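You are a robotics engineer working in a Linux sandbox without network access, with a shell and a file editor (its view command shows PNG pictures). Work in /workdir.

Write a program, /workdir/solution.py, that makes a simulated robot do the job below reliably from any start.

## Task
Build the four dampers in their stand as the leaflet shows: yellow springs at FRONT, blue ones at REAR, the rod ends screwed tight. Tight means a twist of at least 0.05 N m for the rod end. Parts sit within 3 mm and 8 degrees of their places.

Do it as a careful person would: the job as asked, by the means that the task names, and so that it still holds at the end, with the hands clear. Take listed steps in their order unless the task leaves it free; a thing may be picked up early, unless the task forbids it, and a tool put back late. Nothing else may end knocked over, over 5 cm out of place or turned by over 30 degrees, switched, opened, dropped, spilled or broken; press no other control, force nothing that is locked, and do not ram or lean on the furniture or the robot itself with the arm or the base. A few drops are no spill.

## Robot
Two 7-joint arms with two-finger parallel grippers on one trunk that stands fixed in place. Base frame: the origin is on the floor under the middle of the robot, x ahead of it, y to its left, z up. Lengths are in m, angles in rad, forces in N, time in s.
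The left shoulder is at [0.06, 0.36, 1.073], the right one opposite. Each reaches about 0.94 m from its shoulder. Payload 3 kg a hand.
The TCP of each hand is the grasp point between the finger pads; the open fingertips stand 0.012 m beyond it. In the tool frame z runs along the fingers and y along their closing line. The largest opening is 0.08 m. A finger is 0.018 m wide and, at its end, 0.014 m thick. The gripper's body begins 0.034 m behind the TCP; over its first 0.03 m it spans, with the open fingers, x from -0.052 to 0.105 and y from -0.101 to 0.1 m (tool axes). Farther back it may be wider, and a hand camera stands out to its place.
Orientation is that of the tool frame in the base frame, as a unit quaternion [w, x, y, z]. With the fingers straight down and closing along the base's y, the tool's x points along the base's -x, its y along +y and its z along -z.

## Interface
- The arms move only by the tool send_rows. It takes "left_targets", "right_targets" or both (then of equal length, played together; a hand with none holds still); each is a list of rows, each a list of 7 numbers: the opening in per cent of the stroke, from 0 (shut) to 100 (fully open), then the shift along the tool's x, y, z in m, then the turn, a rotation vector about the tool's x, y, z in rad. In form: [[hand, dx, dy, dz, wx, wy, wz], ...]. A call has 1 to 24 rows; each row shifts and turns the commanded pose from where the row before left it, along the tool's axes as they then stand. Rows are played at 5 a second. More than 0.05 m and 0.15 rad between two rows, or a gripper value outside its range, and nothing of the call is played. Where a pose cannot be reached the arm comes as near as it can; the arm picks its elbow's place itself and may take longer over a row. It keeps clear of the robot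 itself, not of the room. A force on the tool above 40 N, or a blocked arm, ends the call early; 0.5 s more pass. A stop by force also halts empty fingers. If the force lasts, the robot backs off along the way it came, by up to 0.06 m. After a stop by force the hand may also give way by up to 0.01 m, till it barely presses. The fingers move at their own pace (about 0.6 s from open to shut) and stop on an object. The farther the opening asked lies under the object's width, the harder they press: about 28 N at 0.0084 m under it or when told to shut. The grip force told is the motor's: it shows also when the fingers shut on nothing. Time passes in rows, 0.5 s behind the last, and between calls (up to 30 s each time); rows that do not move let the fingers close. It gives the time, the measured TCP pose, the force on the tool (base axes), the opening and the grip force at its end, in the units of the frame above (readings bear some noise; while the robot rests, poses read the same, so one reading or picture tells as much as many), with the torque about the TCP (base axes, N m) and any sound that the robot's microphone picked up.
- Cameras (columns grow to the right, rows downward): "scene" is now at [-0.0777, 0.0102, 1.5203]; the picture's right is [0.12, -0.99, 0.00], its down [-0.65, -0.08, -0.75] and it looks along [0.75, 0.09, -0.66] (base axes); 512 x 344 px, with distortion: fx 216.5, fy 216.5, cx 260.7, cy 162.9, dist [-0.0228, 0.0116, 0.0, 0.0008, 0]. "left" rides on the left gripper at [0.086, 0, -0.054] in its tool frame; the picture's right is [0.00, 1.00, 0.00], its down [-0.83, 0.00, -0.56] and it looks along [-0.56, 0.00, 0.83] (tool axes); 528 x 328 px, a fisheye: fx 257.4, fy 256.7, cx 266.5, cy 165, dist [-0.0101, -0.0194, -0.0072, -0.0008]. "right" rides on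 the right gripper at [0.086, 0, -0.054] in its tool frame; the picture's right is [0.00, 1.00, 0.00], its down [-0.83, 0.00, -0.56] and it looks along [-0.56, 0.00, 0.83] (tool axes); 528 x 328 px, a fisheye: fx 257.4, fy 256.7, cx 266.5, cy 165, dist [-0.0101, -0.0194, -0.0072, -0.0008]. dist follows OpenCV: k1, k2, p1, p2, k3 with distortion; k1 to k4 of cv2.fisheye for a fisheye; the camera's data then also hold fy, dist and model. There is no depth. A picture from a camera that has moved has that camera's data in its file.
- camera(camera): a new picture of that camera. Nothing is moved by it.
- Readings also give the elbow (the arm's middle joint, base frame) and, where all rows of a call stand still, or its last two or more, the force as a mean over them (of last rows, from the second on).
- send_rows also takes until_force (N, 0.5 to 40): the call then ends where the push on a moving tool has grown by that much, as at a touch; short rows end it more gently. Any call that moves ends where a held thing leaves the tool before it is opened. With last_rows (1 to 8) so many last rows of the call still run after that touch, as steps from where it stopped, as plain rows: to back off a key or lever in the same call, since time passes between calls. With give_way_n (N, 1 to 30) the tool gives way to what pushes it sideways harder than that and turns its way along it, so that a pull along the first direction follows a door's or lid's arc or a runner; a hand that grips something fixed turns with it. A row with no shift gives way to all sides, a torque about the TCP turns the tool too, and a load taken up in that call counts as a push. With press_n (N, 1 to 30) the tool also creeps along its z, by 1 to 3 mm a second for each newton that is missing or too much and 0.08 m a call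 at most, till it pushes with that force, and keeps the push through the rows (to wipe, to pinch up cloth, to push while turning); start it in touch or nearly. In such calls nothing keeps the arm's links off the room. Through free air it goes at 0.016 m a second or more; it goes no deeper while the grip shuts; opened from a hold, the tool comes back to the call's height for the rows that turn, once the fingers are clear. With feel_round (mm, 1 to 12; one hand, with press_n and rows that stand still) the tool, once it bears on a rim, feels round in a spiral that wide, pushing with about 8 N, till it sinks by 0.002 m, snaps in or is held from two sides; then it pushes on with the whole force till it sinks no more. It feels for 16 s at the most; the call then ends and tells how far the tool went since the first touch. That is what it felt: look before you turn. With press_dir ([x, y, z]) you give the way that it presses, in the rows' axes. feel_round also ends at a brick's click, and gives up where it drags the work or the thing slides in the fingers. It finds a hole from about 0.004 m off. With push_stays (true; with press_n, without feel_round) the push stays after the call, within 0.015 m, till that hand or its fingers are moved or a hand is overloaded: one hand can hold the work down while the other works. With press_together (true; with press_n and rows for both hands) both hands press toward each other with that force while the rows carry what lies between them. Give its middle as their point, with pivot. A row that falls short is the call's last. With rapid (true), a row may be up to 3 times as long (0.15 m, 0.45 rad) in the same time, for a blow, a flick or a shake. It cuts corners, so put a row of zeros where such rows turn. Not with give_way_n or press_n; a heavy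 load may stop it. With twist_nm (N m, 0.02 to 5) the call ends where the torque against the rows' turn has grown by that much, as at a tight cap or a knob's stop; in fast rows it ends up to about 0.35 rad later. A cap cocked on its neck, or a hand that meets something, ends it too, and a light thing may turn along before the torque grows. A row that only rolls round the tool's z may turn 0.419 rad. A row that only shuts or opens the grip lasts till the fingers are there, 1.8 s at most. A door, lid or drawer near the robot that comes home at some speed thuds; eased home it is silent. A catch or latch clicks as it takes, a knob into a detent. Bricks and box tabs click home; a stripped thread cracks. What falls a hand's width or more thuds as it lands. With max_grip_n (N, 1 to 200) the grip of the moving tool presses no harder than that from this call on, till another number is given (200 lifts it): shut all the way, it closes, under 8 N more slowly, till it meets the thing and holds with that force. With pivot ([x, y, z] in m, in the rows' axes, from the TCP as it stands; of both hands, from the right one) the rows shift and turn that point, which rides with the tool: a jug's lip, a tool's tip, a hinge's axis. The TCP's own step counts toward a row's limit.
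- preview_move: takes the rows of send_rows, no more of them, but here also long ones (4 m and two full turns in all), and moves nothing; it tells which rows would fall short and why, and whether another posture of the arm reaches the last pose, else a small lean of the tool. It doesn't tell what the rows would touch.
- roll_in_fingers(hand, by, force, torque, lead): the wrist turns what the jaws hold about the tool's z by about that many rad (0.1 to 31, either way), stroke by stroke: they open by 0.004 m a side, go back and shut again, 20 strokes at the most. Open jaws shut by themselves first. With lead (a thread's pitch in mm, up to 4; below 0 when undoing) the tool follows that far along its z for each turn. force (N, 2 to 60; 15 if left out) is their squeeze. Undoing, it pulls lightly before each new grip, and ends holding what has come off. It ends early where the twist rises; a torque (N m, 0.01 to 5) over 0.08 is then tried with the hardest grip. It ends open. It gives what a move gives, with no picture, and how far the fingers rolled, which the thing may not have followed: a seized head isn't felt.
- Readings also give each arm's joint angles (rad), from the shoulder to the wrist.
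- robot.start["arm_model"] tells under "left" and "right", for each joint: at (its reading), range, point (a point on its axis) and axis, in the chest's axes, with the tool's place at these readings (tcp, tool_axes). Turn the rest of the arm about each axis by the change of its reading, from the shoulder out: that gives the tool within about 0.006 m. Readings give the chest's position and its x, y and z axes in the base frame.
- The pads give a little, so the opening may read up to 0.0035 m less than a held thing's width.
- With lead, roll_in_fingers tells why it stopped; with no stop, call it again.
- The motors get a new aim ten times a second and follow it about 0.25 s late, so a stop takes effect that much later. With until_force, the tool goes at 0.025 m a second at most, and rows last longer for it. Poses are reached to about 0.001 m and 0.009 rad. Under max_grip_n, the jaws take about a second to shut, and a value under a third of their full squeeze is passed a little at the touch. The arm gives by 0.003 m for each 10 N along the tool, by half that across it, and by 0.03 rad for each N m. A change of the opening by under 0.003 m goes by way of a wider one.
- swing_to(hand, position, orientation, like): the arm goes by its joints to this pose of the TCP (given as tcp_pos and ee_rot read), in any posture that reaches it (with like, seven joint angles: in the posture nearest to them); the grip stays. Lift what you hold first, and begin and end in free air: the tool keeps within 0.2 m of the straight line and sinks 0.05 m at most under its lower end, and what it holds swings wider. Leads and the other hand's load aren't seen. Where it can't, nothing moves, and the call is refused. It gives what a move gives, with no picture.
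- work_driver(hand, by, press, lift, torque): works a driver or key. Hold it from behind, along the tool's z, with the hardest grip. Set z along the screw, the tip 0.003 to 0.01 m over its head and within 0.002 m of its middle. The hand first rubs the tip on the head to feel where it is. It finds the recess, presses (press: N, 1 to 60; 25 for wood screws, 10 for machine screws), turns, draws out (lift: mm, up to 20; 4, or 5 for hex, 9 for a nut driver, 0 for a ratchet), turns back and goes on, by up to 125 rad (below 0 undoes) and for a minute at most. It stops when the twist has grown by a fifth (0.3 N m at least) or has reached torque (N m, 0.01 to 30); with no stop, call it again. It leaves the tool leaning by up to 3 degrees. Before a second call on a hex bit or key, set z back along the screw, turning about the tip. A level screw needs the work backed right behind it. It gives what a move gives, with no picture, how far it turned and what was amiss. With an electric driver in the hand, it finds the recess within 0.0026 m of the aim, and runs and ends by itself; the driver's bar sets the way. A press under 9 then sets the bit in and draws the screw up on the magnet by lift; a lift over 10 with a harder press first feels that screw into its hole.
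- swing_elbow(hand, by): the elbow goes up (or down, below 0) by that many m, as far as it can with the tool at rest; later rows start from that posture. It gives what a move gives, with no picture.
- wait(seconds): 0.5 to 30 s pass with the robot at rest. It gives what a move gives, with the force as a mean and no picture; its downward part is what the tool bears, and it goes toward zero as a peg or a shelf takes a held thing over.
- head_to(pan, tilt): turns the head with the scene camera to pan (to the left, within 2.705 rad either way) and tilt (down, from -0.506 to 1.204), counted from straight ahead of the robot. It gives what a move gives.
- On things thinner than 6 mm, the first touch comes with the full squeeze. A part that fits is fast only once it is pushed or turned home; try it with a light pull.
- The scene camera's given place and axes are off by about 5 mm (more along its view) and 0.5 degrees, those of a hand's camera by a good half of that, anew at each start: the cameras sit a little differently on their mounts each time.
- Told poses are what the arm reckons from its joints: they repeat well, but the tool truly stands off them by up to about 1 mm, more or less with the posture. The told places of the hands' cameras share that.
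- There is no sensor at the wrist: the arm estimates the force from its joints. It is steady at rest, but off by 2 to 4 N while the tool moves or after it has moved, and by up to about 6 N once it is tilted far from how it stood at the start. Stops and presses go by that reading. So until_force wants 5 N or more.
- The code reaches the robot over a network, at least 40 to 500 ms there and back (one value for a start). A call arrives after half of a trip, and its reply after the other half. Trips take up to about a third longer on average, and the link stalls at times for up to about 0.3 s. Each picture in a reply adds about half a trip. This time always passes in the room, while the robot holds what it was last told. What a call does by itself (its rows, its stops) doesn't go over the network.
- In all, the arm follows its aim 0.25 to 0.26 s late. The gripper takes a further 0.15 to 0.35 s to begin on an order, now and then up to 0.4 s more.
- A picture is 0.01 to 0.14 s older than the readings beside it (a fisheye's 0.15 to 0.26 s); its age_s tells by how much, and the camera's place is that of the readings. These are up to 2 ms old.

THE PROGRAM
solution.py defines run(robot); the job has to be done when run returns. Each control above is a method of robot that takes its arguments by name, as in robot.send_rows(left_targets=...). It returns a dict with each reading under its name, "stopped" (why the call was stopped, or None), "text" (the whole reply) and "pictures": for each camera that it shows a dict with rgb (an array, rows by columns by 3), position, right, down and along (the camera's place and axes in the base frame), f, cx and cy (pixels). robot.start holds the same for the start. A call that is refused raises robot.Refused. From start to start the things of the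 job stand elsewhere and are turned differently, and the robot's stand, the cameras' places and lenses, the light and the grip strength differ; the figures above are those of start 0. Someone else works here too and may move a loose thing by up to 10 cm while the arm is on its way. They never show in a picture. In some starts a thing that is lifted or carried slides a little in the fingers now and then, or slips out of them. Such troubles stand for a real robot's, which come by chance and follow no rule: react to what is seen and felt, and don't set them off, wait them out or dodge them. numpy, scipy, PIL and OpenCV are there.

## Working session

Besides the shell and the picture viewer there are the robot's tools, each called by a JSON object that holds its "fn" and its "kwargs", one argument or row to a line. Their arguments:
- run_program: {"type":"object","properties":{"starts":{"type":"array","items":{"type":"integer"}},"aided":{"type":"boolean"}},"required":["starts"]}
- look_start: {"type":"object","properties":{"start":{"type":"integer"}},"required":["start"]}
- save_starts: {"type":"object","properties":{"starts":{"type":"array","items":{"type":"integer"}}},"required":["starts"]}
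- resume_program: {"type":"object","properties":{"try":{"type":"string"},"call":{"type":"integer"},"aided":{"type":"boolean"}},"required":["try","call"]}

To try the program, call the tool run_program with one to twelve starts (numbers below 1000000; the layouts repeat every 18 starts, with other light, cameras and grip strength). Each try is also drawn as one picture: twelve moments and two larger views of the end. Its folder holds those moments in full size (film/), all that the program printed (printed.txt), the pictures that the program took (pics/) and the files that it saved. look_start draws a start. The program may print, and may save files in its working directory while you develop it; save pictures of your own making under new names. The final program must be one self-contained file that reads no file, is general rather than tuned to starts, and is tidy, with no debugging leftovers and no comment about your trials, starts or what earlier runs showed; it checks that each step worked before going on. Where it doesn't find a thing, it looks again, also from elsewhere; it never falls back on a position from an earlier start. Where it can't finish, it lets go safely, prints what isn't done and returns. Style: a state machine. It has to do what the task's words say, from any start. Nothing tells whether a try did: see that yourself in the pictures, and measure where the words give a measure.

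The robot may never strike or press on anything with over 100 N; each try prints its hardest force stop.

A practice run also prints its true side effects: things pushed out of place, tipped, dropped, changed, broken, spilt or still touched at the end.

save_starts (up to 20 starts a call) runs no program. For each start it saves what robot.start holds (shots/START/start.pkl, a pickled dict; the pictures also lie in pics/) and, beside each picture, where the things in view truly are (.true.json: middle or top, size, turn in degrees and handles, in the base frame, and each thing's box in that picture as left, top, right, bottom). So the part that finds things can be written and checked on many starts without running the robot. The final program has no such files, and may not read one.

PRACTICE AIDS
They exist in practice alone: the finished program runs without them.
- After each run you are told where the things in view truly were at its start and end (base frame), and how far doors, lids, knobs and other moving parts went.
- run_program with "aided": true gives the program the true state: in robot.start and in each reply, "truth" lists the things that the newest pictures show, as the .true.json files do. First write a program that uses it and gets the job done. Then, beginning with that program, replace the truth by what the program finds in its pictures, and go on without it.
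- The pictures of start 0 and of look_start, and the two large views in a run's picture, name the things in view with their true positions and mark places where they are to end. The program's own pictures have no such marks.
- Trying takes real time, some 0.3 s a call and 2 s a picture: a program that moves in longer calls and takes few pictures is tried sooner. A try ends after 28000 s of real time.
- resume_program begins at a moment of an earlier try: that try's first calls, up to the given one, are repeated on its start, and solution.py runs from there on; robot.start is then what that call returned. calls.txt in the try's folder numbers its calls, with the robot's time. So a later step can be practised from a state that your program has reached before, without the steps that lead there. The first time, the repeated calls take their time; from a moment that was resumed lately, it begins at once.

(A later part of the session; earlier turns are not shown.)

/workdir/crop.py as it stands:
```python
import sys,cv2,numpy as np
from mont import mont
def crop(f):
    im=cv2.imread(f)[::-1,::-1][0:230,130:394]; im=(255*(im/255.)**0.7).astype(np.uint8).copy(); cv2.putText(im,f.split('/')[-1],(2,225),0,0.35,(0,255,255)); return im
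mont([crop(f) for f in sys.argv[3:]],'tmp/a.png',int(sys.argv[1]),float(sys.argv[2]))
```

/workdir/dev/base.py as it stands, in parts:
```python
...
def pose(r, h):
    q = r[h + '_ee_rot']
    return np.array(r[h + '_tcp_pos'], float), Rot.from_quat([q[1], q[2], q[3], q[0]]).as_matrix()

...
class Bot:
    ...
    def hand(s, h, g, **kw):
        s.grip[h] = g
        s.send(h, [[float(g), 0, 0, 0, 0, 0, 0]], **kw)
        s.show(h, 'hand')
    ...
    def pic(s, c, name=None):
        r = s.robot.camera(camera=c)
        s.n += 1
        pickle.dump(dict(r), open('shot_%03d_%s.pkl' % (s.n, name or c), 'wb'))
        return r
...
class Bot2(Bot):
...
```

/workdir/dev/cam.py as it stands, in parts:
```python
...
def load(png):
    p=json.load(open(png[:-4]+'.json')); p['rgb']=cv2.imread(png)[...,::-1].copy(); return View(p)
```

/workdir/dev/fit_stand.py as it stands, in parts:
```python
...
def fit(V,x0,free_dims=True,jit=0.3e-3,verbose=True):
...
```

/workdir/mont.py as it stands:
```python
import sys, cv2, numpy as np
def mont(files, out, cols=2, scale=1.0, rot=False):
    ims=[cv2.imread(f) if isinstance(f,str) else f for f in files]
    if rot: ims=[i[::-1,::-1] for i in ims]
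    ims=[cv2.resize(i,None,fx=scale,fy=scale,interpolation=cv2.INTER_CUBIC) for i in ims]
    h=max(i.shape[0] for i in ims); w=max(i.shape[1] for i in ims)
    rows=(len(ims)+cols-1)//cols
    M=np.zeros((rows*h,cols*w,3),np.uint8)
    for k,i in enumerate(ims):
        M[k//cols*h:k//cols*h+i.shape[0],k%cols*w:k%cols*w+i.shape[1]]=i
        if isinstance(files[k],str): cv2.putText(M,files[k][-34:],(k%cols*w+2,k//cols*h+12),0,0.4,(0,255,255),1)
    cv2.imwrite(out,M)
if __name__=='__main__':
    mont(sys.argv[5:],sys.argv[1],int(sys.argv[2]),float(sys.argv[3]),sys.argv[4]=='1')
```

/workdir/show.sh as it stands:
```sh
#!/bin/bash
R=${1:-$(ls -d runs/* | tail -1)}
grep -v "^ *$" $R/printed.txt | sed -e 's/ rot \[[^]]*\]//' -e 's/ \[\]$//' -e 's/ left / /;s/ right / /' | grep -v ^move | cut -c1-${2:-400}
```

```bash
cd /workdir && ./show.sh "" 400 | grep -v ^hand
```

```text
start [-0.4  0.  -0.2] w 0.0189 0.1 F [-0.2, 0.9, 0.1] body [0.765, -0.049, 0.797] -95.0 0 end [0.765, -0.049, 0.852] -95.0 0
T 0.02 [ 0.4 -0.2  0.1] w 0.0153 0.0 F [0.8, 1.1, 0.3] body [0.765, -0.049, 0.797] -93.0 0 end [0.765, -0.049, 0.852] -107.0 0
  TEXT ['fingers rolled: 0.035', 'strokes: 2', 'stopped: the twist at the wrist rose to the torque asked for']
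T 0.03 [ 0.2 -0.2 -0.2] w 0.0153 0.1 F [0.8, 0.9, -0.5] body [0.765, -0.049, 0.797] -92.0 0 end [0.765, -0.049, 0.852] -119.0 0
  TEXT ['fingers rolled: 0.035', 'strokes: 2', 'stopped: the twist at the wrist rose to the torque asked for']
T 0.04 [ 0.1 -0.6 -0.2] w 0.0153 0.0 F [-0.3, -0.2, -1.5] body [0.765, -0.05, 0.797] -93.0 0 end [0.765, -0.05, 0.852] -125.0 0
  TEXT ['fingers rolled: 0.035', 'strokes: 2', 'stopped: the twist at the wrist rose to the torque asked for']
T 0.05 [ 0.3  0.9 -0.1] w 0.0153 0.1 F [0.3, 0.3, -1.1] body [0.765, -0.049, 0.797] -94.0 0 end [0.765, -0.049, 0.852] -134.0 0
  TEXT ['fingers rolled: 0.157', 'strokes: 2', 'stopped: the twist at the wrist rose to the torque asked for']
T 0.06 [ 0.1  0.5 -0.1] w 0.0153 0.1 F [0.8, 0.5, -1.9] body [0.765, -0.049, 0.797] -94.0 0 end [0.765, -0.049, 0.852] -145.0 0
  TEXT ['fingers rolled: 0.14', 'strokes: 2', 'stopped: the twist at the wrist rose to the torque asked for']
T 0.07 [ 0.7 -0.8 -0.4] w 0.0153 0.1 F [0.7, 1.6, -0.8] body [0.765, -0.049, 0.797] -94.0 0 end [0.765, -0.049, 0.852] -155.0 0
  TEXT ['fingers rolled: 0.209', 'strokes: 2', 'stopped: the twist at the wrist rose to the torque asked for']
T 0.08 [ 0.2 -0.9  0.1] w 0.0153 0.1 F [0.2, 0.5, -0.8] body [0.765, -0.05, 0.797] -94.0 0 end [0.765, -0.05, 0.852] -164.0 0
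  TEXT ['fingers rolled: 0.209', 'strokes: 2', 'stopped: the twist at the wrist rose to the torque asked for']
T 0.10 [ 0.3 -0.3 -0.1] w 0.0153 0.1 F [-0.2, 1.6, -0.6] body [0.765, -0.049, 0.797] -95.0 0 end [0.765, -0.049, 0.852] -176.0 0
  TEXT ['fingers rolled: 0.209', 'strokes: 2', 'stopped: the twist at the wrist rose to the torque asked for']
T 0.13 [-0.2  0.9 -0.6] w 0.0153 0.1 F [1.2, -0.8, -1.0] body [0.765, -0.049, 0.797] -95.0 0 end [0.765, -0.049, 0.852] 169.0 0
  TEXT ['fingers rolled: 0.332', 'strokes: 2', 'stopped: the twist at the wrist rose to the torque asked for']
```

```bash
cd /workdir && tail -34 runs/016_start0/calls.txt | tr '\n' ';'
cat > dev/e11.py <<'EOF'
def run(robot):
    b = Bot2(robot)
    h='right'
    S=np.array([0.7657,-0.0493]); z=0.8625; yaw0=1.19
    def st():
        T={t['name'][-3:]:t for t in sorted(b.r['truth'],key=lambda t:-np.linalg.norm(np.array(t['centre'][:2])-S))}
        return T['ody'],T['end']
    def tr(tag):
        o,e=st(); print(tag,np.round((np.array(b.r['right_tcp_pos'])-[*S,z])*1e3,1),'w',b.r['right_gripper_width'],b.r['right_grasp_force'],'F',b.r['right_contact_force'],'body',o['centre'],o['yaw'],o['tilt'],'end',e['centre'],e['yaw'],e['tilt'],[l for l in b.r['text'].split('\n') if 'sound' in l or 'crack' in l])
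    tr('start'); print(pose(b.r,h)[1].round(2)); b.pic(h)
    b.hand(h,24); tr('open'); b.pic(h)
    for k in range(3): b.r=robot.wait(seconds=0.5); tr('w')
    b.pic(h)
    print(' '*3000)
EOF
cat dev/base.py dev/e11.py > solution.py
```

```text
552 794.9 s send_rows;553 795.9 s send_rows;554 796.9 s send_rows;555 797.8 s send_rows;556 798.8 s send_rows;557 800.1 s wait;558 801.4 s wait;559 802.7 s wait;560 804.0 s wait;561 805.2 s wait;562 806.5 s wait;563 808.0 s wait;564 809.2 s wait;565 810.5 s wait;566 811.8 s wait;567 813.1 s wait;568 814.4 s wait;569 815.7 s wait;570 817.0 s wait;571 818.4 s send_rows;572 819.7 s wait;573 821.0 s wait;574 822.2 s wait;575 823.5 s wait;576 824.7 s wait;577 826.0 s wait;578 827.3 s wait;579 828.6 s wait;580 829.9 s wait;581 831.2 s wait;582 832.5 s wait;583 833.8 s wait;584 835.1 s wait;585 836.3 s wait;
```

{"fn": "resume_program", "kwargs": {
  "try": "016_start0",
  "call": 570,
  "aided": true
}}

```text
start 0: the program ran to its end; ended at 824 s after 7 calls; force stops 0; side effects: none; picture: runs/021_start0/film.png
truly, at the start (base frame, m): damper body middle [0.791, 0.429, 0.793], turned -97.0 degrees; damper spring middle [0.643, 0.36, 0.778], turned -71.0 degrees; spring cup middle [0.78, -0.146, 0.758], turned -112.0 degrees; damper body middle [0.786, 0.385, 0.793], turned -97.0 degrees; damper spring middle [0.672, 0.277, 0.778], turned -71.0 degrees; spring cup middle [0.764, -0.187, 0.758], turned -112.0 degrees; damper body middle [0.781, 0.341, 0.793], turned -97.0 degrees; damper spring middle [0.686, 0.236, 0.778], turned -71.0 degrees; spring cup middle [0.747, -0.227, 0.758], turned -112.0 degrees; damper body middle [0.776, 0.298, 0.793], turned -97.0 degrees; damper spring middle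 [0.658, 0.319, 0.778], turned -71.0 degrees; spring cup middle [0.73, -0.268, 0.758], turned -112.0 degrees; rod end middle [0.74, -0.129, 0.765], turned -112.0 degrees; rod end middle [0.723, -0.17, 0.765], turned -112.0 degrees; rod end middle [0.706, -0.211, 0.765], turned -112.0 degrees; rod end middle [0.689, -0.251, 0.765], turned -112.0 degrees
truly, at the end (base frame, m): damper body middle [0.791, 0.429, 0.793], turned -97.0 degrees; damper spring middle [0.643, 0.36, 0.778], turned -71.0 degrees; spring cup middle [0.77, -0.126, 0.765], turned 30.0 degrees; damper body middle [0.786, 0.385, 0.793], turned -97.0 degrees; damper spring middle [0.765, 0.12, 0.804], turned -90.0 degrees; spring cup middle [0.765, 0.119, 0.832], turned -59.0 degrees; damper body middle [0.765, 0.119, 0.797], turned -90.0 degrees; damper spring middle [0.767, -0.098, 0.767], turned 135.0 degrees; spring cup middle [0.746, -0.227, 0.758], turned -112.0 degrees; damper body middle [0.767, -0.091, 0.768], turned 34.0 degrees; damper spring middle [0.658, 0.319, 0.778], turned -71.0 degrees; spring cup middle [0.73, -0.268, 0.758], turned -112.0 degrees; rod end middle [0.772, -0.145, 0.762], turned -178.0 degrees; rod end middle [0.722, -0.17, 0.765], turned -112.0 degrees; rod end middle [0.705, -0.211, 0.765], turned -112.0 degrees; rod end middle [0.765, 0.119, 0.856], turned -146.0 degrees
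```

```bash
cd /workdir && ./show.sh "" 400 | grep -v ^hand; R=$(ls -d runs/* | tail -1); python3 crop.py 3 2 $(ls $R/pics/*.png | tail -3)
```

```text
start [-0.4  0.3  0.3] w 0.0135 10.6 F [2.1, -0.1, -1.0] body [0.766, -0.048, 0.798] -96.0 2 end [0.766, -0.046, 0.852] -172.0 2
[[ 0.4   0.92  0.  ]
 [ 0.92 -0.4   0.  ]
 [ 0.    0.   -1.  ]]
open [-0.4  0.3  0.3] w 0.0195 0.0 F [2.1, -0.4, -1.2] body [0.767, -0.091, 0.768] 34.0 96 end [0.772, -0.145, 0.762] -178.0 96
w [-0.4  0.3  0.3] w 0.0195 0.0 F [2.0, -0.5, -1.4] body [0.767, -0.091, 0.768] 34.0 96 end [0.772, -0.145, 0.762] -178.0 96
w [-0.4  0.3  0.3] w 0.0195 0.0 F [1.9, -0.3, -1.5] body [0.767, -0.091, 0.768] 34.0 96 end [0.772, -0.145, 0.762] -178.0 96
w [-0.4  0.3  0.3] w 0.0195 0.0 F [2.1, -0.3, -1.5] body [0.767, -0.091, 0.768] 34.0 96 end [0.772, -0.145, 0.762] -178.0 96
```

View /workdir/tmp/a.png

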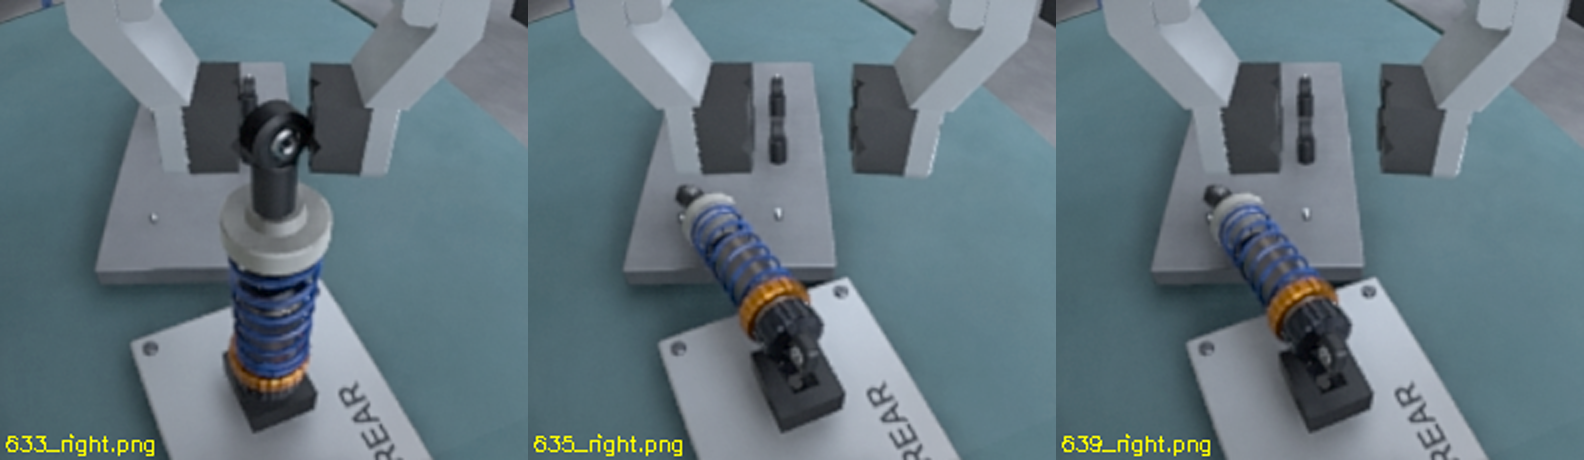

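```bash
cd /workdir && python3 -c "
import pickle,numpy as np
s=pickle.load(open('shots/0/start.pkl','rb'))
for h in ('left','right'): print(h,s['arm_model'][h])
for k in range(18):
    s=pickle.load(open('shots/%d/start.pkl'%k,'rb')); print(k,s['chest position'],s['left_tcp_pos'],s['left_ee_rot'],s['right_tcp_pos'],s['right_ee_rot'])
"; ls shots/0/pics; python3 - <<'EOF'
import sys; sys.path[:0]=['/workdir/dev','/workdir']
import cv2,glob,numpy as np
from mont import mont
L=[]
for k in range(18):
    im=cv2.imread(glob.glob('/workdir/shots/%d/pics/*scene.png'%k)[0])[70:230,130:430]; L.append((255*(im/255.)**0.6).astype(np.uint8))
mont(L,'/workdir/tmp/a.png',4,1.3)
EOF
```

```text
left {'at': [-0.13788, -0.13561, 0.01361, 2.43212, 0.00297, 0.84509, -0.12706], 'range': [[-2.86234, 2.86234], [-1.72788, 1.72788], [-2.86234, 2.86234], [0.10472, 3.03687], [-2.86234, 2.86234], [-0.57596, 3.12414], [-3.64774, 2.07694]], 'point': [[0.06, 0.36, 0.0], [0.06, 0.36, 0.0], [0.0177, 0.3541, 0.3131], [0.0988, 0.3642, 0.3242], [0.4381, 0.407, 0.1311], [0.4381, 0.407, 0.1311], [0.5254, 0.4181, 0.0241]], 'axis': [[0.0, 0.0, -1.0], [-0.1374, 0.9905, 0.0], [0.1339, 0.0186, -0.9908], [-0.124, 0.9923, 0.0018], [-0.742, -0.094, 0.6638], [-0.126, 0.992, -0.0004], [0.0001, 0.0004, 1.0]], 'slides': [False, False, False, False, False, False, False], 'tcp': [0.5254, 0.418, -0.0759], 'tool_axes': [[-1.0, 0.0008, 0.0001], [0.0008, 1.0, -0.0004], [-0.0001, -0.0004, -1.0]]}
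right {'at': [0.44279, 0.02042, 0.0747, 2.25322, -0.00209, 0.8683, 0.51871], 'range': [[-2.86234, 2.86234], [-1.72788, 1.72788], [-2.86234, 2.86234], [0.10472, 3.03687], [-2.86234, 2.86234], [-0.57596, 3.12414], [-3.64774, 2.07694]], 'point': [[0.06, -0.36, 0.0], [0.06, -0.36, 0.0], [0.0658, -0.3572, 0.3159], [0.1375, -0.3164, 0.3143], [0.4384, -0.1449, 0.129], [0.4384, -0.1449, 0.129], [0.5148, -0.1013, 0.022]], 'axis': [[0.0, 0.0, 1.0], [-0.4285, 0.9035, 0.0], [0.0185, 0.0088, 0.9998], [-0.4947, 0.8691, 0.0015], [0.6626, 0.3783, -0.6464], [-0.4958, 0.8684, -0.0001], [-0.0002, -0.0002, -1.0]], 'slides': [False, False, False, False, False, False, False], 'tcp': [0.5147, -0.1013, -0.078], 'tool_axes': [[-1.0, -0.0001, 0.0002], [-0.0001, 1.0, -0.0002], [-0.0002, -0.0002, -1.0]]}
0 [0.0, -0.0002, 1.0729] [0.5258, 0.4177, 0.9972] [0.0, 0.001, 1.0, 0.0] [0.5147, -0.1014, 0.9952] [0.0, 0.0, 1.0, 0.0]
1 [0.0, 0.0001, 1.0731] [0.5355, 0.2633, 1.0308] [0.0, 0.001, 1.0, 0.0] [0.6571, -0.1906, 0.9959] [0.0, 0.0, 1.0, 0.0]
2 [0.0, 0.0, 1.0731] [0.4229, 0.3131, 1.0121] [0.0, 0.0, 1.0, 0.0] [0.5587, -0.1873, 1.0512] [0.0, 0.001, 1.0, 0.0]
3 [-0.0001, -0.0001, 1.0728] [0.5408, 0.3219, 1.0705] [0.0, 0.001, 1.0, 0.0] [0.5029, -0.1117, 1.0521] [0.0, 0.001, 1.0, 0.0]
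4 [-0.0, -0.0001, 1.073] [0.544, 0.4031, 0.9874] [0.0, 0.001, 1.0, 0.0] [0.4798, -0.0703, 0.9822] [0.0, 0.001, 1.0, 0.0]
5 [-0.0001, -0.0, 1.073] [0.5599, 0.3415, 1.0088] [0.0, 0.0, 1.0, 0.0] [0.6363, -0.1909, 1.0613] [0.0, 0.0, 1.0, -0.001]
6 [0.0, -0.0002, 1.0729] [0.4706, 0.2482, 0.989] [0.0, 0.0, 1.0, 0.0] [0.6496, -0.1098, 1.0188] [0.0, 0.001, 1.0, 0.001]
7 [0.0, 0.0002, 1.073] [0.4079, 0.3152, 1.0104] [0.001, 0.0, 1.0, 0.0] [0.5235, -0.0977, 1.0768] [0.0, 0.0, 1.0, 0.001]
8 [-0.0001, -0.0, 1.0731] [0.4712, 0.2167, 1.0697] [0.0, 0.002, 1.0, 0.0] [0.5965, -0.1485, 0.9856] [0.0, 0.001, 1.0, 0.0]
9 [0.0, 0.0001, 1.0732] [0.4766, 0.327, 1.0585] [0.0, 0.003, 1.0, 0.001] [0.559, -0.1495, 1.0349] [-0.001, 0.001, 1.0, 0.0]
10 [-0.0002, -0.0001, 1.0729] [0.5782, 0.3377, 0.9981] [0.0, 0.0, 1.0, 0.0] [0.6713, -0.1962, 1.0378] [0.001, 0.0, 1.0, 0.0]
11 [-0.0001, -0.0001, 1.073] [0.4856, 0.2917, 0.9936] [0.001, -0.001, 1.0, -0.001] [0.6048, -0.159, 1.0238] [0.0, 0.0, 1.0, 0.0]
12 [0.0001, 0.0001, 1.0731] [0.5356, 0.3181, 1.0873] [0.0, -0.001, 1.0, 0.0] [0.5674, -0.176, 1.0573] [0.0, 0.0, 1.0, 0.0]
13 [0.0001, 0.0001, 1.0732] [0.5136, 0.3069, 1.0022] [0.0, -0.002, 1.0, -0.001] [0.5569, -0.2032, 1.0536] [0.0, 0.0, 1.0, 0.0]
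14 [-0.0, 0.0001, 1.0731] [0.4508, 0.3216, 1.0676] [0.001, 0.001, 1.0, 0.0] [0.4785, -0.0759, 1.0044] [0.001, -0.002, 1.0, 0.001]
15 [-0.0002, -0.0002, 1.0729] [0.511, 0.3287, 1.0046] [0.0, 0.001, 1.0, 0.001] [0.5522, -0.1256, 1.076] [0.0, 0.0, 1.0, 0.0]
16 [0.0002, -0.0001, 1.073] [0.4821, 0.3426, 1.0213] [0.0, 0.001, 1.0, 0.0] [0.5768, -0.1483, 0.9954] [0.0, 0.001, 1.0, 0.0]
17 [-0.0001, 0.0, 1.0731] [0.5836, 0.3794, 1.0045] [0.0, 0.0, 1.0, 0.0] [0.5647, -0.1646, 1.045] [-0.001, 0.002, 1.0, 0.0]
000_left.json
000_left.png
000_left.true.json
000_right.json
000_right.png
000_right.true.json
000_scene.json
000_scene.png
000_scene.true.json
```

View /workdir/tmp/a.png

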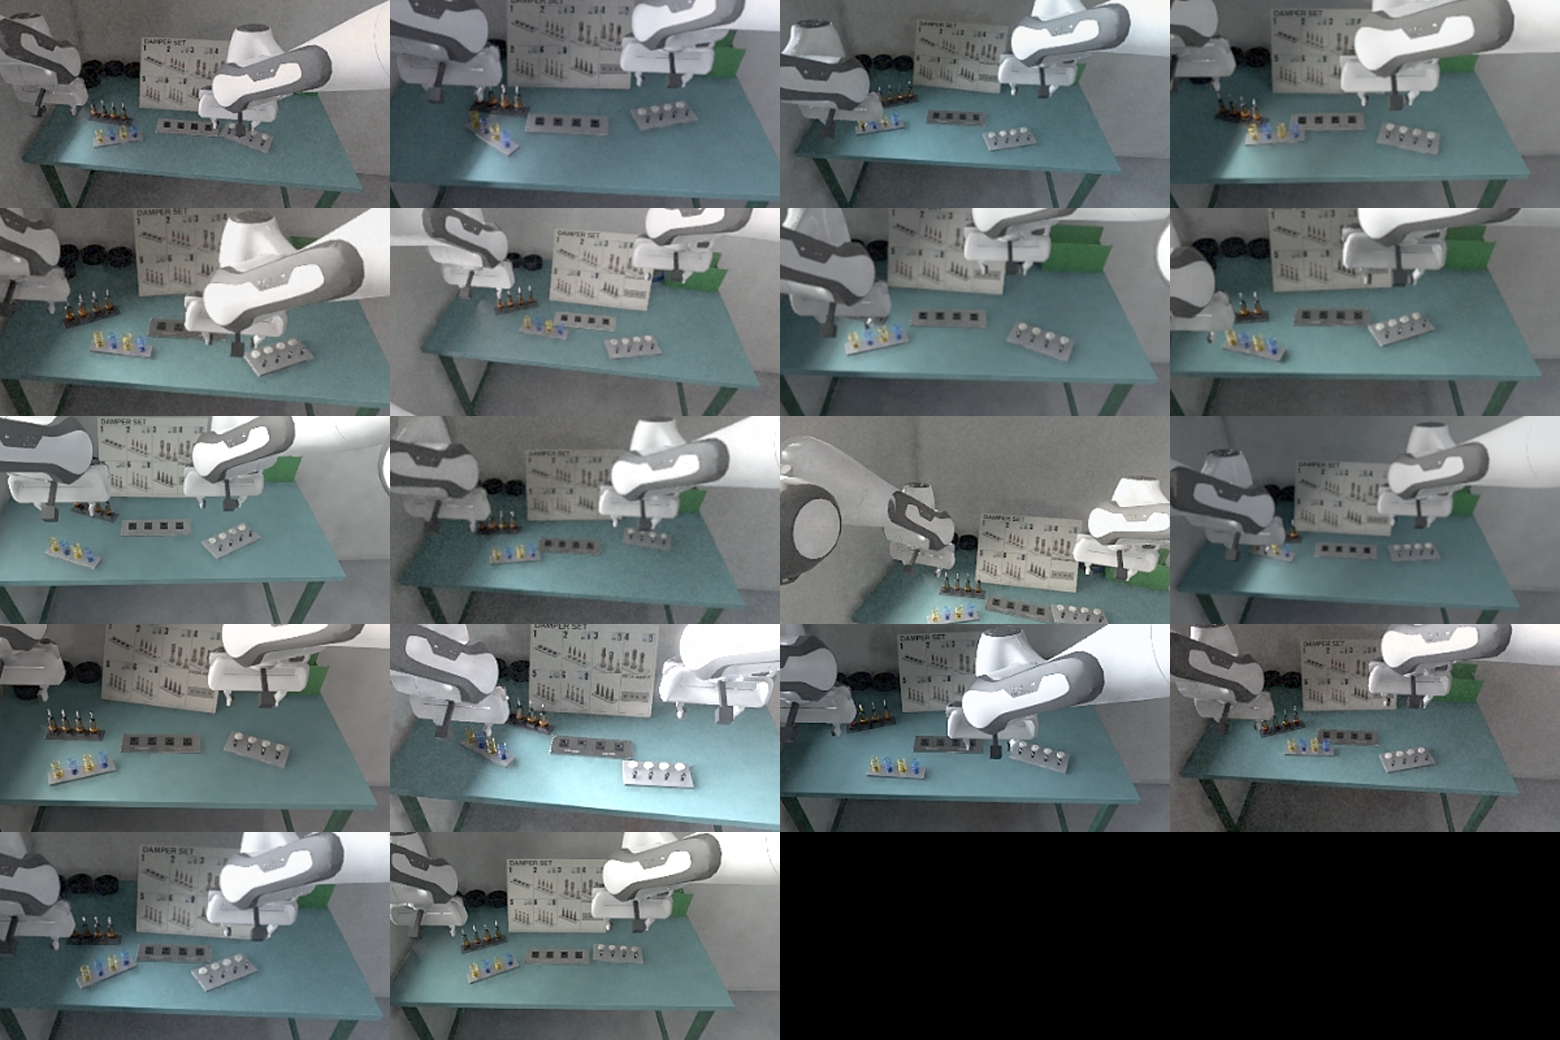

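```bash
cd /workdir && python3 dev/fit_stand.py | grep pose; mkdir -p src && cat > src/p0.py <<'EOF'
"""Builds four dampers in their stand: bodies, springs, cups, then rod ends screwed tight.

Lengths are in m, angles in rad, forces in N; positions are in the robot's base frame.
"""
import cv2
import numpy as np
from scipy.spatial.transform import Rotation

MM = 0.001
UP = np.array([0.0, 0.0, 1.0])
HANDS = ("left", "right")
SIDE = {"left": 1.0, "right": -1.0}


def turn(vector):
    return Rotation.from_rotvec(vector).as_matrix()


def turn_vector(matrix):
    return Rotation.from_matrix(matrix).as_rotvec()


def unit(vector):
    return vector / (np.linalg.norm(vector, axis=-1, keepdims=True) + 1e-12)


def heading(angle):
    return np.array([np.cos(angle), np.sin(angle), 0.0])


def wrap(angle, period=2 * np.pi):
    return (angle + period / 2) % period - period / 2


def tool_axes(yaw=0.0, pitch=0.0):
    """Fingers down, the camera facing along yaw; pitch tips the fingers forward."""
    return turn(UP * yaw) @ turn([0.0, -pitch, 0.0]) @ np.diag([-1.0, 1.0, -1.0])


EOF
cat > src/p1.py <<'EOF'
# ---------------------------------------------------------------- pictures

class View:
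    """A fisheye picture of a hand camera. mount corrects the camera's told place and axes."""

    def __init__(self, picture, mount, opening):
        self.image = cv2.GaussianBlur(np.asarray(picture["rgb"], np.float32), (0, 0), 0.6)
        left, _, right = np.linalg.svd(np.array([picture[k] for k in ("right", "down", "along")]).T)
        self.told_axes = left @ right
        self.told_place = np.array(picture["position"], float)
        self.focal = np.array([picture["f"], picture["fy"]])
        self.centre = np.array([picture["cx"], picture["cy"]])
        self.lens = np.r_[np.array(picture["dist"])[::-1], 1.0]
        self.opening = opening
        self.remount(mount)

    def remount(self, mount):
        self.place = self.told_place + self.told_axes @ mount[:3]
        self.axes = self.told_axes @ turn(mount[3:])

    def project(self, points):
        local = (points - self.place) @ self.axes
        aside = np.hypot(local[..., 0], local[..., 1]) + 1e-12
        angle = np.arctan2(aside, local[..., 2])
        bent = angle * np.polyval(self.lens, np.minimum(angle, 1.25) ** 2)
        return local[..., :2] * (bent / aside)[..., None] * self.focal + self.centre

    def sees(self, points):
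        """Whether the points are in the picture and not behind a finger."""
        pixel = self.project(points)
        size = np.array(self.image.shape[1::-1])
        framed = ((pixel > 3) & (pixel < size - 4)).all(-1)
        framed &= np.linalg.norm((pixel - self.centre) / self.focal, axis=-1) < 0.98
        ray = (points - self.place) @ self.told_axes @ CAMERA_AXES.T
        eye = CAMERA_PLACE + CAMERA_AXES @ self.told_axes.T @ (self.place - self.told_place)
        for face in (0.0095, -0.0095):
            share = (face - eye[0]) / np.minimum(ray[..., 0], -1e-6)
            across = np.abs(eye[1] + share * ray[..., 1]) - self.opening / 2
            depth = eye[2] + share * ray[..., 2]
            framed &= ~((share < 1) & (depth < 0.014) & (across > -0.001)
                        & (across < 0.017 + np.maximum(-depth, 0)))
        return framed

    def colours(self, pixels, image=None, method=cv2.INTER_LINEAR):
        """The picture's values at an array of pixels."""
        image = self.image if image is None else image
        flat = pixels.reshape(-1, 2).astype(np.float32)
        table = np.pad(flat, ((0, -len(flat) % 256), (0, 0))).reshape(-1, 256, 2)
        values = cv2.remap(image, table, None, method, borderMode=cv2.BORDER_REPLICATE)
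        values = values.reshape((-1,) + image.shape[2:])[:len(flat)]
        return values.reshape(pixels.shape[:-1] + image.shape[2:])

    def find_edges(self, points, tangents, outward, reach, polarity):
        """Looks across the expected edges. Gives found pixels, edge normals and weights."""
        pixel = self.project(points)
        along = self.project(points + 1e-4 * tangents) - pixel
        normal = unit(np.c_[-along[:, 1], along[:, 0]])
        normal[((self.project(points + 1e-4 * outward) - pixel) * normal).sum(1) < 0] *= -1
        offsets = np.arange(-reach - 1, reach + 1.01, 0.25)
        line = self.colours(pixel[:, None] + offsets[:, None] * normal[:, None], method=cv2.INTER_CUBIC)
        step = line[:, 4:] - line[:, :-4]
        slope = np.where(polarity[:, None] != 0, polarity[:, None] * step.mean(-1),
                         np.linalg.norm(step, axis=-1) / np.sqrt(3))
        before, middle, after = slope[:, :-2], slope[:, 1:-1], slope[:, 2:]
        peaks = middle * ((middle >= before) & (middle >= after))
        best = np.arange(len(pixel)), peaks.argmax(1)
        bend = before[best] - 2 * middle[best] + after[best] - 1e-9
        shift = offsets[3:-3][best[1]] + np.clip((before[best] - after[best]) / bend / 8, -0.25, 0.25)
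        weight = self.sees(points) * (peaks[best] > 2) * np.minimum(peaks[best] / 10, 1)
        return pixel + shift[:, None] * normal, normal, weight


def improve(misses, guess, prior, spread, tolerance):
    """Robust least squares on misses(x), in pixels, with a normal prior on x."""
    for _ in range(2):
        now = misses(guess)
        slopes = np.array([(misses(guess + step) - now) / 1e-5 for step in 1e-5 * np.eye(len(guess))]).T
        change = np.zeros(len(guess))
        for _ in range(6):
            weight = 4 / (1 + ((now + slopes @ change) / tolerance) ** 2)
            change = np.linalg.solve(slopes.T * weight @ slopes + np.diag(spread ** -2.0),
                                     (prior - guess) / spread ** 2 - slopes.T @ (weight * now))
        guess = guess + change
    return guess


def table_grid(centre, half, step):
    xs, ys = (np.arange(c - h, c + h + step / 2, step) for c, h in zip(centre, half))
    return np.stack(np.meshgrid(xs, ys, [centre[2]], indexing="ij"), -1)[:, :, 0]


# ---------------------------------------------------------------- the stand

def spot_stand(views):
    """Finds a row of four dark blocks on a lighter plate. Gives [x, y, z, yaw], or None."""
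    step = 0.002
    grid = table_grid((0.72, 0.0, BLOCK_TOP_GUESS - 0.004), (0.26, 0.36), step)
    contrast, count = np.zeros(grid.shape[:2]), np.zeros(grid.shape[:2])
    for view in views:
        light = np.log(view.colours(view.project(grid)).mean(-1) + 8)
        seen = cv2.erode(view.sees(grid).astype(np.uint8), np.ones((15, 15)))
        around = cv2.morphologyEx(cv2.blur(light, (3, 3)), cv2.MORPH_CLOSE, np.ones((23, 23)))
        contrast += seen * cv2.blur(np.minimum(around - light, 0.35), (11, 13))
        count += seen
    contrast = (contrast / np.maximum(count, 1)).astype(np.float32)
    best, found = 0.12, None
    for yaw in np.arange(-0.8, 0.801, 0.02):
        row = [cv2.warpAffine(contrast, np.c_[np.eye(2), k * PITCH / step * heading(-yaw)[:2]],
                              contrast.shape[::-1]) for k in np.arange(-1.5, 1.6, 0.5)]
        score = (np.min(row[::2], 0) + np.mean(row[::2], 0)) / 2 - np.mean(row[1::2], 0)
        if score.max() > best:
            best = score.max()
            found = np.r_[grid.reshape(-1, 3)[score.argmax(), :2], BLOCK_TOP_GUESS, yaw]
    return found


def box_outline(eye, centre, half, step, flat=False):
    """Rows of point, tangent and outward direction along a box's outline as seen from eye."""
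    rows = []
    for axis, (a, b) in enumerate(((1, 2), (0, 2), (0, 1))):
        for sign_a, sign_b in ((-1, -1), (-1, 1), (1, -1), (1, 1)):
            faces = sign_a * (eye - centre)[a] > half[a], sign_b * (eye - centre)[b] > half[b]
            if faces[0] == faces[1] or flat and not (b == 2 and faces[1]):
                continue
            out = sign_a * np.eye(3)[a] + sign_b * np.eye(3)[b]
            for share in np.linspace(-0.8, 0.8, max(2, int(2 * half[axis] / step))):
                rows.append([centre + (out + share * np.eye(3)[axis]) * half, np.eye(3)[axis], out])
    return rows


def fit_stand(views, guess):
    """Fits the stand and the camera's mount to edges. Gives both and the share of edges that fit."""
    prior = np.r_[guess, np.zeros(6 + 6 * len(views))]
    spread = np.r_[0.02, 0.02, 0.01, 0.1, [0.003] * 3, [0.006] * 3, ([0.0003] * 3 + [0.0006] * 3) * len(views)]

    def placed(x, k, points):
        views[k].remount(x[4:10] + x[10 + 6 * k:16 + 6 * k])
        return points @ turn(UP * x[3]).T + x[:3]

    def misses(x):
        return np.concatenate([((views[k].project(placed(x, k, points)) - pixel) * normal).sum(1) * weight
                               for k, (points, pixel, normal, weight) in enumerate(edges)])

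    x = prior
    for reach in (12, 9, 6, 4, 2, 1.5):
        edges, expected = [], 0
        for k, view in enumerate(views):
            axes = turn(UP * x[3])
            eye = (view.place - x[:3]) @ axes
            blocks = [row for j in range(4) for row in box_outline(
                eye, np.array([0, (1.5 - j) * PITCH, -BLOCK_HALF[2]]), BLOCK_HALF, 0.003)]
            plate = box_outline(eye, -UP * (2 * BLOCK_HALF[2] + PLATE_HALF[2]), PLATE_HALF, 0.006, flat=True)
            points, tangents, outward = np.swapaxes(blocks + plate, 0, 1)
            pixel, normal, weight = view.find_edges(placed(x, k, points), tangents @ axes.T, outward @ axes.T,
                                                    reach, np.r_[np.ones(len(blocks)), np.zeros(len(plate))])
            edges.append([values[weight > 0] for values in (points, pixel, normal, weight)])
            expected += view.sees(placed(x, k, points)).sum()
        x = improve(misses, x, prior, spread, reach / 5)
    fitting = np.abs(misses(x)) < 0.6 * np.concatenate([edge[3] for edge in edges])
    return x[:4], x[4:10], fitting.sum() / max(expected, 1)


EOF
cat > src/c0.py <<'EOF'
CAMERA_PLACE = np.array([0.086, 0.0, -0.054])
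CAMERA_AXES = np.array([[0.0, 1.0, 0.0], [-0.829, 0.0, -0.559], [-0.559, 0.0, 0.829]]).T
PITCH = 0.056
BLOCK_HALF = np.array([0.012, 0.014, 0.0065])
PLATE_HALF = np.array([0.0415, 0.1245, 0.002])
BLOCK_TOP_GUESS = 0.76
EOF
cat > dev/lib.py <<'EOF'
import glob,json,pickle,sys,time,os
sys.path[:0]=['/workdir','/workdir/dev']
for f in ['p0','c0','p1','p2','p3','p4']:
    if os.path.exists('/workdir/src/%s.py'%f): exec(compile(open('/workdir/src/%s.py'%f).read(),'/workdir/src/%s.py'%f,'exec'))
np.set_printoptions(suppress=True,linewidth=200,precision=2)
from mont import mont
def loadp(png):
    p=json.load(open(png[:-4]+'.json')); p['rgb']=cv2.imread(png)[...,::-1].copy(); return p
def gam(im,g=0.6): return (255*(np.clip(im,0,255)/255.)**g).astype(np.uint8)[...,::-1].copy()
EOF
python3 - <<'EOF'
exec(open('/workdir/dev/lib.py').read())
for k in range(18):
    s=pickle.load(open('/workdir/shots/%d/start.pkl'%k,'rb'))
    V=[View(s['pictures'][h],np.zeros(6),0.08) for h in HANDS]
    t=time.time(); o=[spot_stand([v]) for v in V]; print(k,[None if g is None else g*1e3 for g in o],round(time.time()-t,2),[v.focal[0].round() for v in V])
F=sorted(glob.glob('/workdir/runs/004_start0/pics/*_right.png')); V=[View(loadp(F[i]),np.zeros(6),0.08) for i in (1,7,8,9,10,11,12,13,14,15)]
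g=spot_stand(V); t=time.time(); a,b,c=fit_stand(V,g); print(g*1e3,a*1e3,b*1e3,c,time.time()-t)
EOF
```

```text
pose [765.48  34.75 760.42  -1.31] dims [ 56.04  11.91  13.94  12.95  41.26 124.48  41.76] mount [ 2.68 -0.42  2.96 -3.26 -0.69 -0.4 ]
pose [764.17  35.32 760.41  -1.93] dims [ 55.84  11.84  13.89  12.95  41.21 124.18  41.66] mount [-0.77 -2.35 -4.93  0.1   2.4   2.52]
0 [array([724., 210., 760., 420.]), array([764., -24., 760., 200.])] 0.56 [np.float64(257.0), np.float64(257.0)]
1 [array([756.,  32., 760.,   0.]), array([756.,  34., 760.,   0.])] 0.56 [np.float64(257.0), np.float64(257.0)]
2 [None, array([756.,  30., 760.,   0.])] 0.53 [np.float64(257.0), np.float64(257.0)]
3 [array([750.,  42., 760.,   0.]), array([750.,  28., 760.,   0.])] 0.51 [np.float64(257.0), np.float64(257.0)]
4 [array([764.,  30., 760.,   0.]), array([782., -16., 760.,  40.])] 0.49 [np.float64(257.0), np.float64(257.0)]
5 [array([776.,  28., 760.,   0.]), array([758.,  28., 760.,   0.])] 0.51 [np.float64(257.0), np.float64(257.0)]
6 [array([ 666., -272.,  760., -160.]), array([760.,  32., 760.,   0.])] 0.55 [np.float64(257.0), np.float64(257.0)]
7 [array([806., 290., 760., 600.]), array([766.,  34., 760.,   0.])] 0.53 [np.float64(257.0), np.float64(257.0)]
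8 [array([760.,  38., 760.,   0.]), array([762.,  34., 760.,   0.])] 0.55 [np.float64(257.0), np.float64(257.0)]
9 [array([746.,  40., 760.,   0.]), array([762.,  38., 760.,   0.])] 0.55 [np.float64(257.0), np.float64(257.0)]
10 [array([ 804.,  208.,  760., -500.]), array([760.,  32., 760.,   0.])] 0.55 [np.float64(257.0), np.float64(257.0)]
11 [array([ 810., -276.,  760.,  220.]), array([760.,  36., 760.,   0.])] 0.53 [np.float64(257.0), np.float64(257.0)]
12 [array([752.,  40., 760.,   0.]), array([758.,  30., 760., -20.])] 0.51 [np.float64(257.0), np.float64(257.0)]
13 [array([758.,  40., 760.,  80.]), array([758.,  26., 760., -20.])] 0.53 [np.float64(257.0), np.float64(257.0)]
14 [array([764.,  32., 760.,   0.]), array([748.,  36., 760., 340.])] 0.53 [np.float64(257.0), np.float64(257.0)]
15 [array([760.,  26., 760., 100.]), array([764.,  34., 760.,   0.])] 0.52 [np.float64(257.0), np.float64(257.0)]
16 [array([948., 276., 760.,   0.]), array([756.,  26., 760.,   0.])] 0.48 [np.float64(257.0), np.float64(257.0)]
17 [None, array([754.,  26., 760.,   0.])] 0.51 [np.float64(257.0), np.float64(257.0)]
[770. -24. 760. 140.] [765.42 -21.29 760.35  -0.54] [ 2.86 -0.64  2.88 -4.56 -2.12 -1.44] 0.6929627969520394 0.7309994697570801
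```

```bash
cd /workdir && cat > src/p3.py <<'EOF'
# ---------------------------------------------------------------- arms

class Arm:
    """One arm. Rows count from the commanded pose, so that pose is tracked here."""

    def __init__(self, robot, hand):
        self.robot, self.hand, self.reply = robot, hand, robot.start
        self.aim, self.axes = self.pose()
        self.opening = min(self.read("gripper_width"), STROKE)
        self.shoulder = np.add(robot.start["chest position"], [0.06, 0.36 * SIDE[hand], 0.0])
        self.mount = np.zeros(6)

    def read(self, name):
        return self.reply[f"{self.hand}_{name}"]

    def pose(self):
        return np.array(self.read("tcp_pos")), Rotation.from_quat(np.roll(self.read("ee_rot"), -1)).as_matrix()

    def force(self):
        return np.array(self.read("contact_force"))

    def look(self):
        picture = self.robot.camera(camera=self.hand)["pictures"][self.hand]
        return View(picture, self.mount, self.read("gripper_width"))

    def azimuth(self, place):
        return np.arctan2(place[1] - self.shoulder[1], place[0] - self.shoulder[0])

    def slack(self, place, axes):
        """How much of the arm's length is to spare at this pose."""
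        wrist = (place - self.shoulder) @ axes - [0.0, 0.0, 0.207]
        return 0.7194 - np.hypot(np.hypot(*wrist[:2]) - 0.088, wrist[2])

    def play(self, rows, **options):
        """Plays rows of shift and turn; tells whether they ran to their end."""
        for first in range(0, len(rows), 24):
            batch = np.round(rows[first:first + 24], 4)
            targets = [[float(100 * self.opening / STROKE), *row] for row in batch.tolist()]
            self.reply = self.robot.send_rows(**{f"{self.hand}_targets": targets}, **options)
            place, axes = self.pose()
            if self.reply["stopped"]:
                self.aim, self.axes = place, axes
                return False
            for row in batch:
                self.aim, self.axes = self.aim + self.axes @ row[:3], self.axes @ turn(row[3:])
            lag = np.array([0.00055, 0.00055, 0.001]) + 0.0003 * max(np.linalg.norm(self.force()) - 5, 0)
            self.aim = place + axes @ np.clip((self.aim - place) @ axes, -lag, lag)
            self.axes = axes @ turn(np.clip(turn_vector(axes.T @ self.axes), -0.0055, 0.0055))
        return True

    def move(self, place, axes=None, step=0.04, swing=0.12, **options):
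        """Goes straight to a pose in rows of at most step and swing."""
        shift = place - self.aim
        spin = np.zeros(3) if axes is None else turn_vector(self.axes.T @ axes)
        count = int(max(np.linalg.norm(shift) / step, np.linalg.norm(spin) / swing)) + 1
        rows = [np.r_[shift @ self.axes @ turn(spin * k / count), spin] / count for k in range(count)]
        return self.play(rows + [np.zeros(6)], **options)

    def set_jaws(self, opening, **options):
        self.opening = opening
        return self.play([np.zeros(6)], **options)


def hand_boxes(opening):
    """The hand as boxes in the tool frame: x from, to; |y| from, to; z from, to."""
    half = opening / 2
    return np.array([
        [-0.022, 0.022, 0, 0.102, -0.1, -0.034], [-0.052, -0.028, 0, 0.016, -0.083, -0.043],
        [0.07, 0.105, 0, 0.022, -0.08, -0.046], [0, 0.09, 0, 0.015, -0.11, -0.065],
        [-0.05, 0.05, 0, 0.05, -0.27, -0.1], [-0.012, 0.012, half, half + 0.026, -0.034, -0.018],
        [-0.011, 0.011, half, half + 0.02, -0.018, -0.01], [-0.009, 0.009, half, half + 0.014, -0.01, 0.012]])


def clearance(place, axes, opening, points):
    """The least distance between the hand at this pose and the points."""
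    local = (points - place) @ axes
    local[:, 1] = np.abs(local[:, 1])
    boxes = hand_boxes(opening)[:, None]
    gaps = np.maximum(boxes[..., ::2] - local, local - boxes[..., 1::2])
    return (np.linalg.norm(np.maximum(gaps, 0), axis=-1) + np.minimum(gaps.max(-1), 0)).min()


EOF
echo 'STROKE = 0.08' >> src/c0.py
cat > dev/t1.py <<'EOF'
import pickle
PROF={'body':[(0.013,0.026),(0.0086,0.06),(0.0055,0.0675),(0.002,0.097)],'spring':[(0.012,0.052)],'cup':[(0.0125,0.013)],'end':[(0.0065,0.026)]}
NAME={'damper body':'body','damper spring':'spring','spring cup':'cup','rod end':'end'}
HALF={'body':0.0485,'spring':0.026,'cup':0.0065,'end':0.013}
GRIP={'body':(0.066,0.028,30),'spring':(0.041,0.034,15),'cup':(0.0145,0.034,20),'end':(0.021,0.022,20)}
SEAT={'body':-0.0114,'spring':0.0176,'cup':0.0651,'end':0.0826}
def hull(kind,foot):
    P=[]
    for r,top in PROF[kind]:
        for z in np.arange(top,0,-0.008):
            for a in np.arange(8)*np.pi/4: P.append(foot+r*heading(a)+UP*z)
    return np.array(P)
class Spy:
    def __init__(s,robot): s.r=robot; s.start=robot.start; s.Refused=robot.Refused; s.n=0; s.log=[]; s.truth=robot.start.get('truth',[]); s.w={h:robot.start[h+'_gripper_width'] for h in HANDS}; s.tag=''
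    def __getattr__(s,name):
        def f(**kw):
            o=getattr(s.r,name)(**kw); s.n+=1; s.truth=o.get('truth',[])
            d={k:v for k,v in o.items() if k not in('pictures',)}; d.update(call=name,kw=kw,n=s.n,tag=s.tag)
            if name=='camera': d['pic']=o['pictures'][kw['camera']]; d['opening']=s.w.get(kw['camera'])
            else: s.w={h:o[h+'_gripper_width'] for h in HANDS}
            if o.get('stopped'): print('   STOP',s.n,s.tag,o['stopped'])
            with open('log.pkl','ab') as fh: pickle.dump(d,fh)
            return o
        return f
def run(robot):
    robot=Spy(robot)
    A={h:Arm(robot,h) for h in HANDS}
    def T(kind=None): return [dict(kind=NAME[t['name']],foot=np.array(t['centre'])-UP*HALF[NAME[t['name']]],yaw=np.radians(t['yaw']),tilt=t['tilt'],c=np.array(t['centre'])) for t in robot.truth if t['name'] in NAME and kind in(None,NAME[t['name']])]
    def near(kind,p): return min(T(kind),key=lambda t:np.linalg.norm(t['foot']-p),default=None)
    def park(a): a.move(np.array([0.5,0.45*SIDE[a.hand],1.0]),tool_axes(0,0.1))
    park(A['right'])
    S={}; parts=[]
    for h in HANDS:
        a=A[h]; s=SIDE[h]; robot.tag='survey'
        for p,y in (((0.58,0.035+0.36*s,0.98),0),((0.72,0.035+0.26*s,0.98),-0.3*s),((0.64,0.035+0.1*s,0.98),0)):
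            a.move(np.array(p),tool_axes(y,0.1)); a.look()
            for t in T():
                if all(np.linalg.norm(t['foot']-q['foot'])>0.005 for q in parts): parts.append(t)
        C=np.array([0.765,0.035,0.76]); V=[]; robot.tag='stand'
        for y,pt,back in((0,0.4,0.09),(0.9*s,0,0.02),(0,-0.25,0.02),(-1.3*s,0.2,0.05),(-2.4*s,0,0.01)):
            a.move(C+UP*0.135-back*heading(y)+[-0.01,0.02*s,0],tool_axes(y,pt)); V.append(a.look())
        S[h],a.mount,q=fit_stand(V,np.r_[C,0]); print('stand',h,np.round(S[h]*1e3,1),np.round(a.mount*1e3,1),round(q,2))
        park(a)
    def sock(h,k): return S[h][:3]+(1.5-k)*PITCH*heading(S[h][3]+np.pi/2)
    print(len(parts),'parts'); built=[]
    wall=np.array([[0.93,y,z] for y in np.arange(-0.2,0.25,0.015) for z in np.arange(0.76,1.05,0.015)])
    for kind in('body','spring','cup','end'):
        h='left' if kind in('body','spring') else 'right'; a=A[h]; gz,op,gf=GRIP[kind]
        if kind=='cup': park(A['left'])
        for k in {'body':(3,2,1,0),'spring':(1,0,3,2)}.get(kind,(0,1,2,3)):
            def plan(cands):
                best=None
                for p in cands:
                    pts=np.vstack([hull(q['kind'],q['foot']) for q in parts+built if q is not p]+[wall])
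                    seat=sock(h,k)+UP*SEAT[kind]
                    p1=pts[np.linalg.norm((pts-p['foot'])[:,:2],axis=1)<0.16]; d=np.linalg.norm((pts-seat)[:,:2],axis=1); p2=pts[(d<0.16)&(d>0.02)]
                    p1=np.vstack([p1,wall[:1]]); p2=np.vstack([p2,wall[:1]])
                    for pt in np.arange(0,0.51,0.1):
                        g=gz+0.009*np.sin(pt)-0.012*(1-np.cos(pt))
                        def cost(pl,y,P):
                            R=tool_axes(y,pt); c=clearance(pl,R,op,P); sl=min(a.slack(pl,R),a.slack(np.r_[pl[:2],0.93],R)); tw=abs(y-a.azimuth(pl))
                            return max(0,0.005-c)*1000+20*(c<0.001)+max(0,0.025-sl)*100+100*(sl<0.012)+0.3*abs(y)+100*(tw>1.9)
                        ys=np.arange(-12,13)*np.pi/18
                        y1=wrap(p['yaw']+np.pi/2,np.pi)+ys; y2=S[h][3]+ys
                        c1=np.array([cost(p['foot']+UP*g,y,p1) for y in y1]); c2=np.array([cost(seat+UP*g,y,p2) for y in y2])
                        if kind=='end': c1+=1000*(np.abs(np.cos(ys))>0.01)
                        M=c1[:,None]+c2[None]+2*pt
                        if kind=='body': M+=1000*(np.abs(np.sin(ys[:,None]-ys[None]))>0.01)
                        i,j=np.unravel_index(M.argmin(),M.shape)
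                        if best is None or M[i,j]<best[0]: best=(M[i,j],p,y1[i],y2[j],pt,g,seat)
                return best
            c,p,y1,y2,pt,g,seat=plan([q for q in parts if q['kind']==kind])
            for tries in range(4):
                print(kind,k,'cost %.1f y1 %.2f y2 %.2f pt %.1f'%(c,y1,y2,pt),p['foot'],'call',robot.n)
                robot.tag='hover %s %d'%(kind,k); a.opening=op
                a.move(np.r_[p['foot'][:2],0.93],tool_axes(y1,pt)); a.move(p['foot']+UP*(2*HALF[kind]+0.03)); a.look()
                t=near(kind,p['foot'])
                if t is not None and np.linalg.norm(t['foot']-p['foot'])<0.003: p['foot']=t['foot']; break
                print('   MOVED',t and (t['foot'],t['tilt'])); a.move(np.r_[p['foot'][:2],0.93]); a.move(np.r_[p['foot'][0]-0.08,p['foot'][1],1.0],tool_axes(0,0.1)); a.look()
                s=SIDE[h]; parts[:]=[q for q in parts if (q['foot'][1]-0.035)*s<0]+[t for t in T() if (t['foot'][1]-0.035)*s>0 and min(np.linalg.norm((t['foot']-sock(h,j))[:2]) for j in range(4))>0.01]
                c,p,y1,y2,pt,g,seat=plan([q for q in parts if q['kind']==kind])
            robot.tag='grasp %s %d'%(kind,k)
            a.move(p['foot']+UP*g,step=0.01); a.look(); t=near(kind,p['foot'])
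            if np.linalg.norm(t['foot']-p['foot'])>0.002: print('   MOVED2',t['foot'],t['tilt'])
            a.set_jaws(0,max_grip_n=gf)
            def rel():
                P,R=a.pose(); t=near(kind,P-UP*g); return (np.round((t['c']-P)@R*1e3).astype(int).tolist(),t['tilt'],a.read('gripper_width')) if t else None
            o=[rel()]; robot.tag='carry %s %d'%(kind,k); parts[:]=[q for q in parts if q is not p]
            a.move(a.aim+UP*0.03,step=0.008); o.append(rel()); a.move(np.r_[a.aim[:2],0.93],step=0.025); o.append(rel())
            a.move(np.r_[seat[:2],0.93],tool_axes(y2,pt),step=0.03); o.append(rel())
            hov={'body':0.022,'spring':0.075,'cup':0.028,'end':0.012}[kind]; robot.tag='above %s %d'%(kind,k)
            a.move(seat+UP*(g+hov),tool_axes(y2,pt),step=0.015); a.look(); o.append(rel())
            f0=a.force(); robot.tag='insert %s %d'%(kind,k)
            a.move(seat+UP*(g+0.0005),step=0.004,until_force=8); o.append(rel()); a.look()
            print('   held',o if any(x is None or np.abs(np.subtract(x[0],o[0][0])).max()>1 or x[1]>1 for x in o) else o[0],a.read('grasp_force'),'dF',np.round(a.force()-f0,1))
            robot.tag='release %s %d'%(kind,k)
            a.set_jaws(op); a.move(np.r_[a.aim[:2],0.895],step=0.012); a.look(); t=near(kind,seat)
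            print('   placed',np.round((t['foot']-seat)*1e3,1),t['tilt'],'BAD' if np.linalg.norm(t['foot']-seat)>0.003 or t['tilt']>3 else '')
            built.append(dict(kind=kind,foot=seat)); a.move(np.r_[a.aim[:2],0.93])
    park(A['right'])
    print(' '*3000)
EOF
cat src/p0.py src/c0.py src/p1.py src/p3.py dev/t1.py > solution.py; python3 -c "import ast;ast.parse(open('solution.py').read())"
```

```text
(no output)
```

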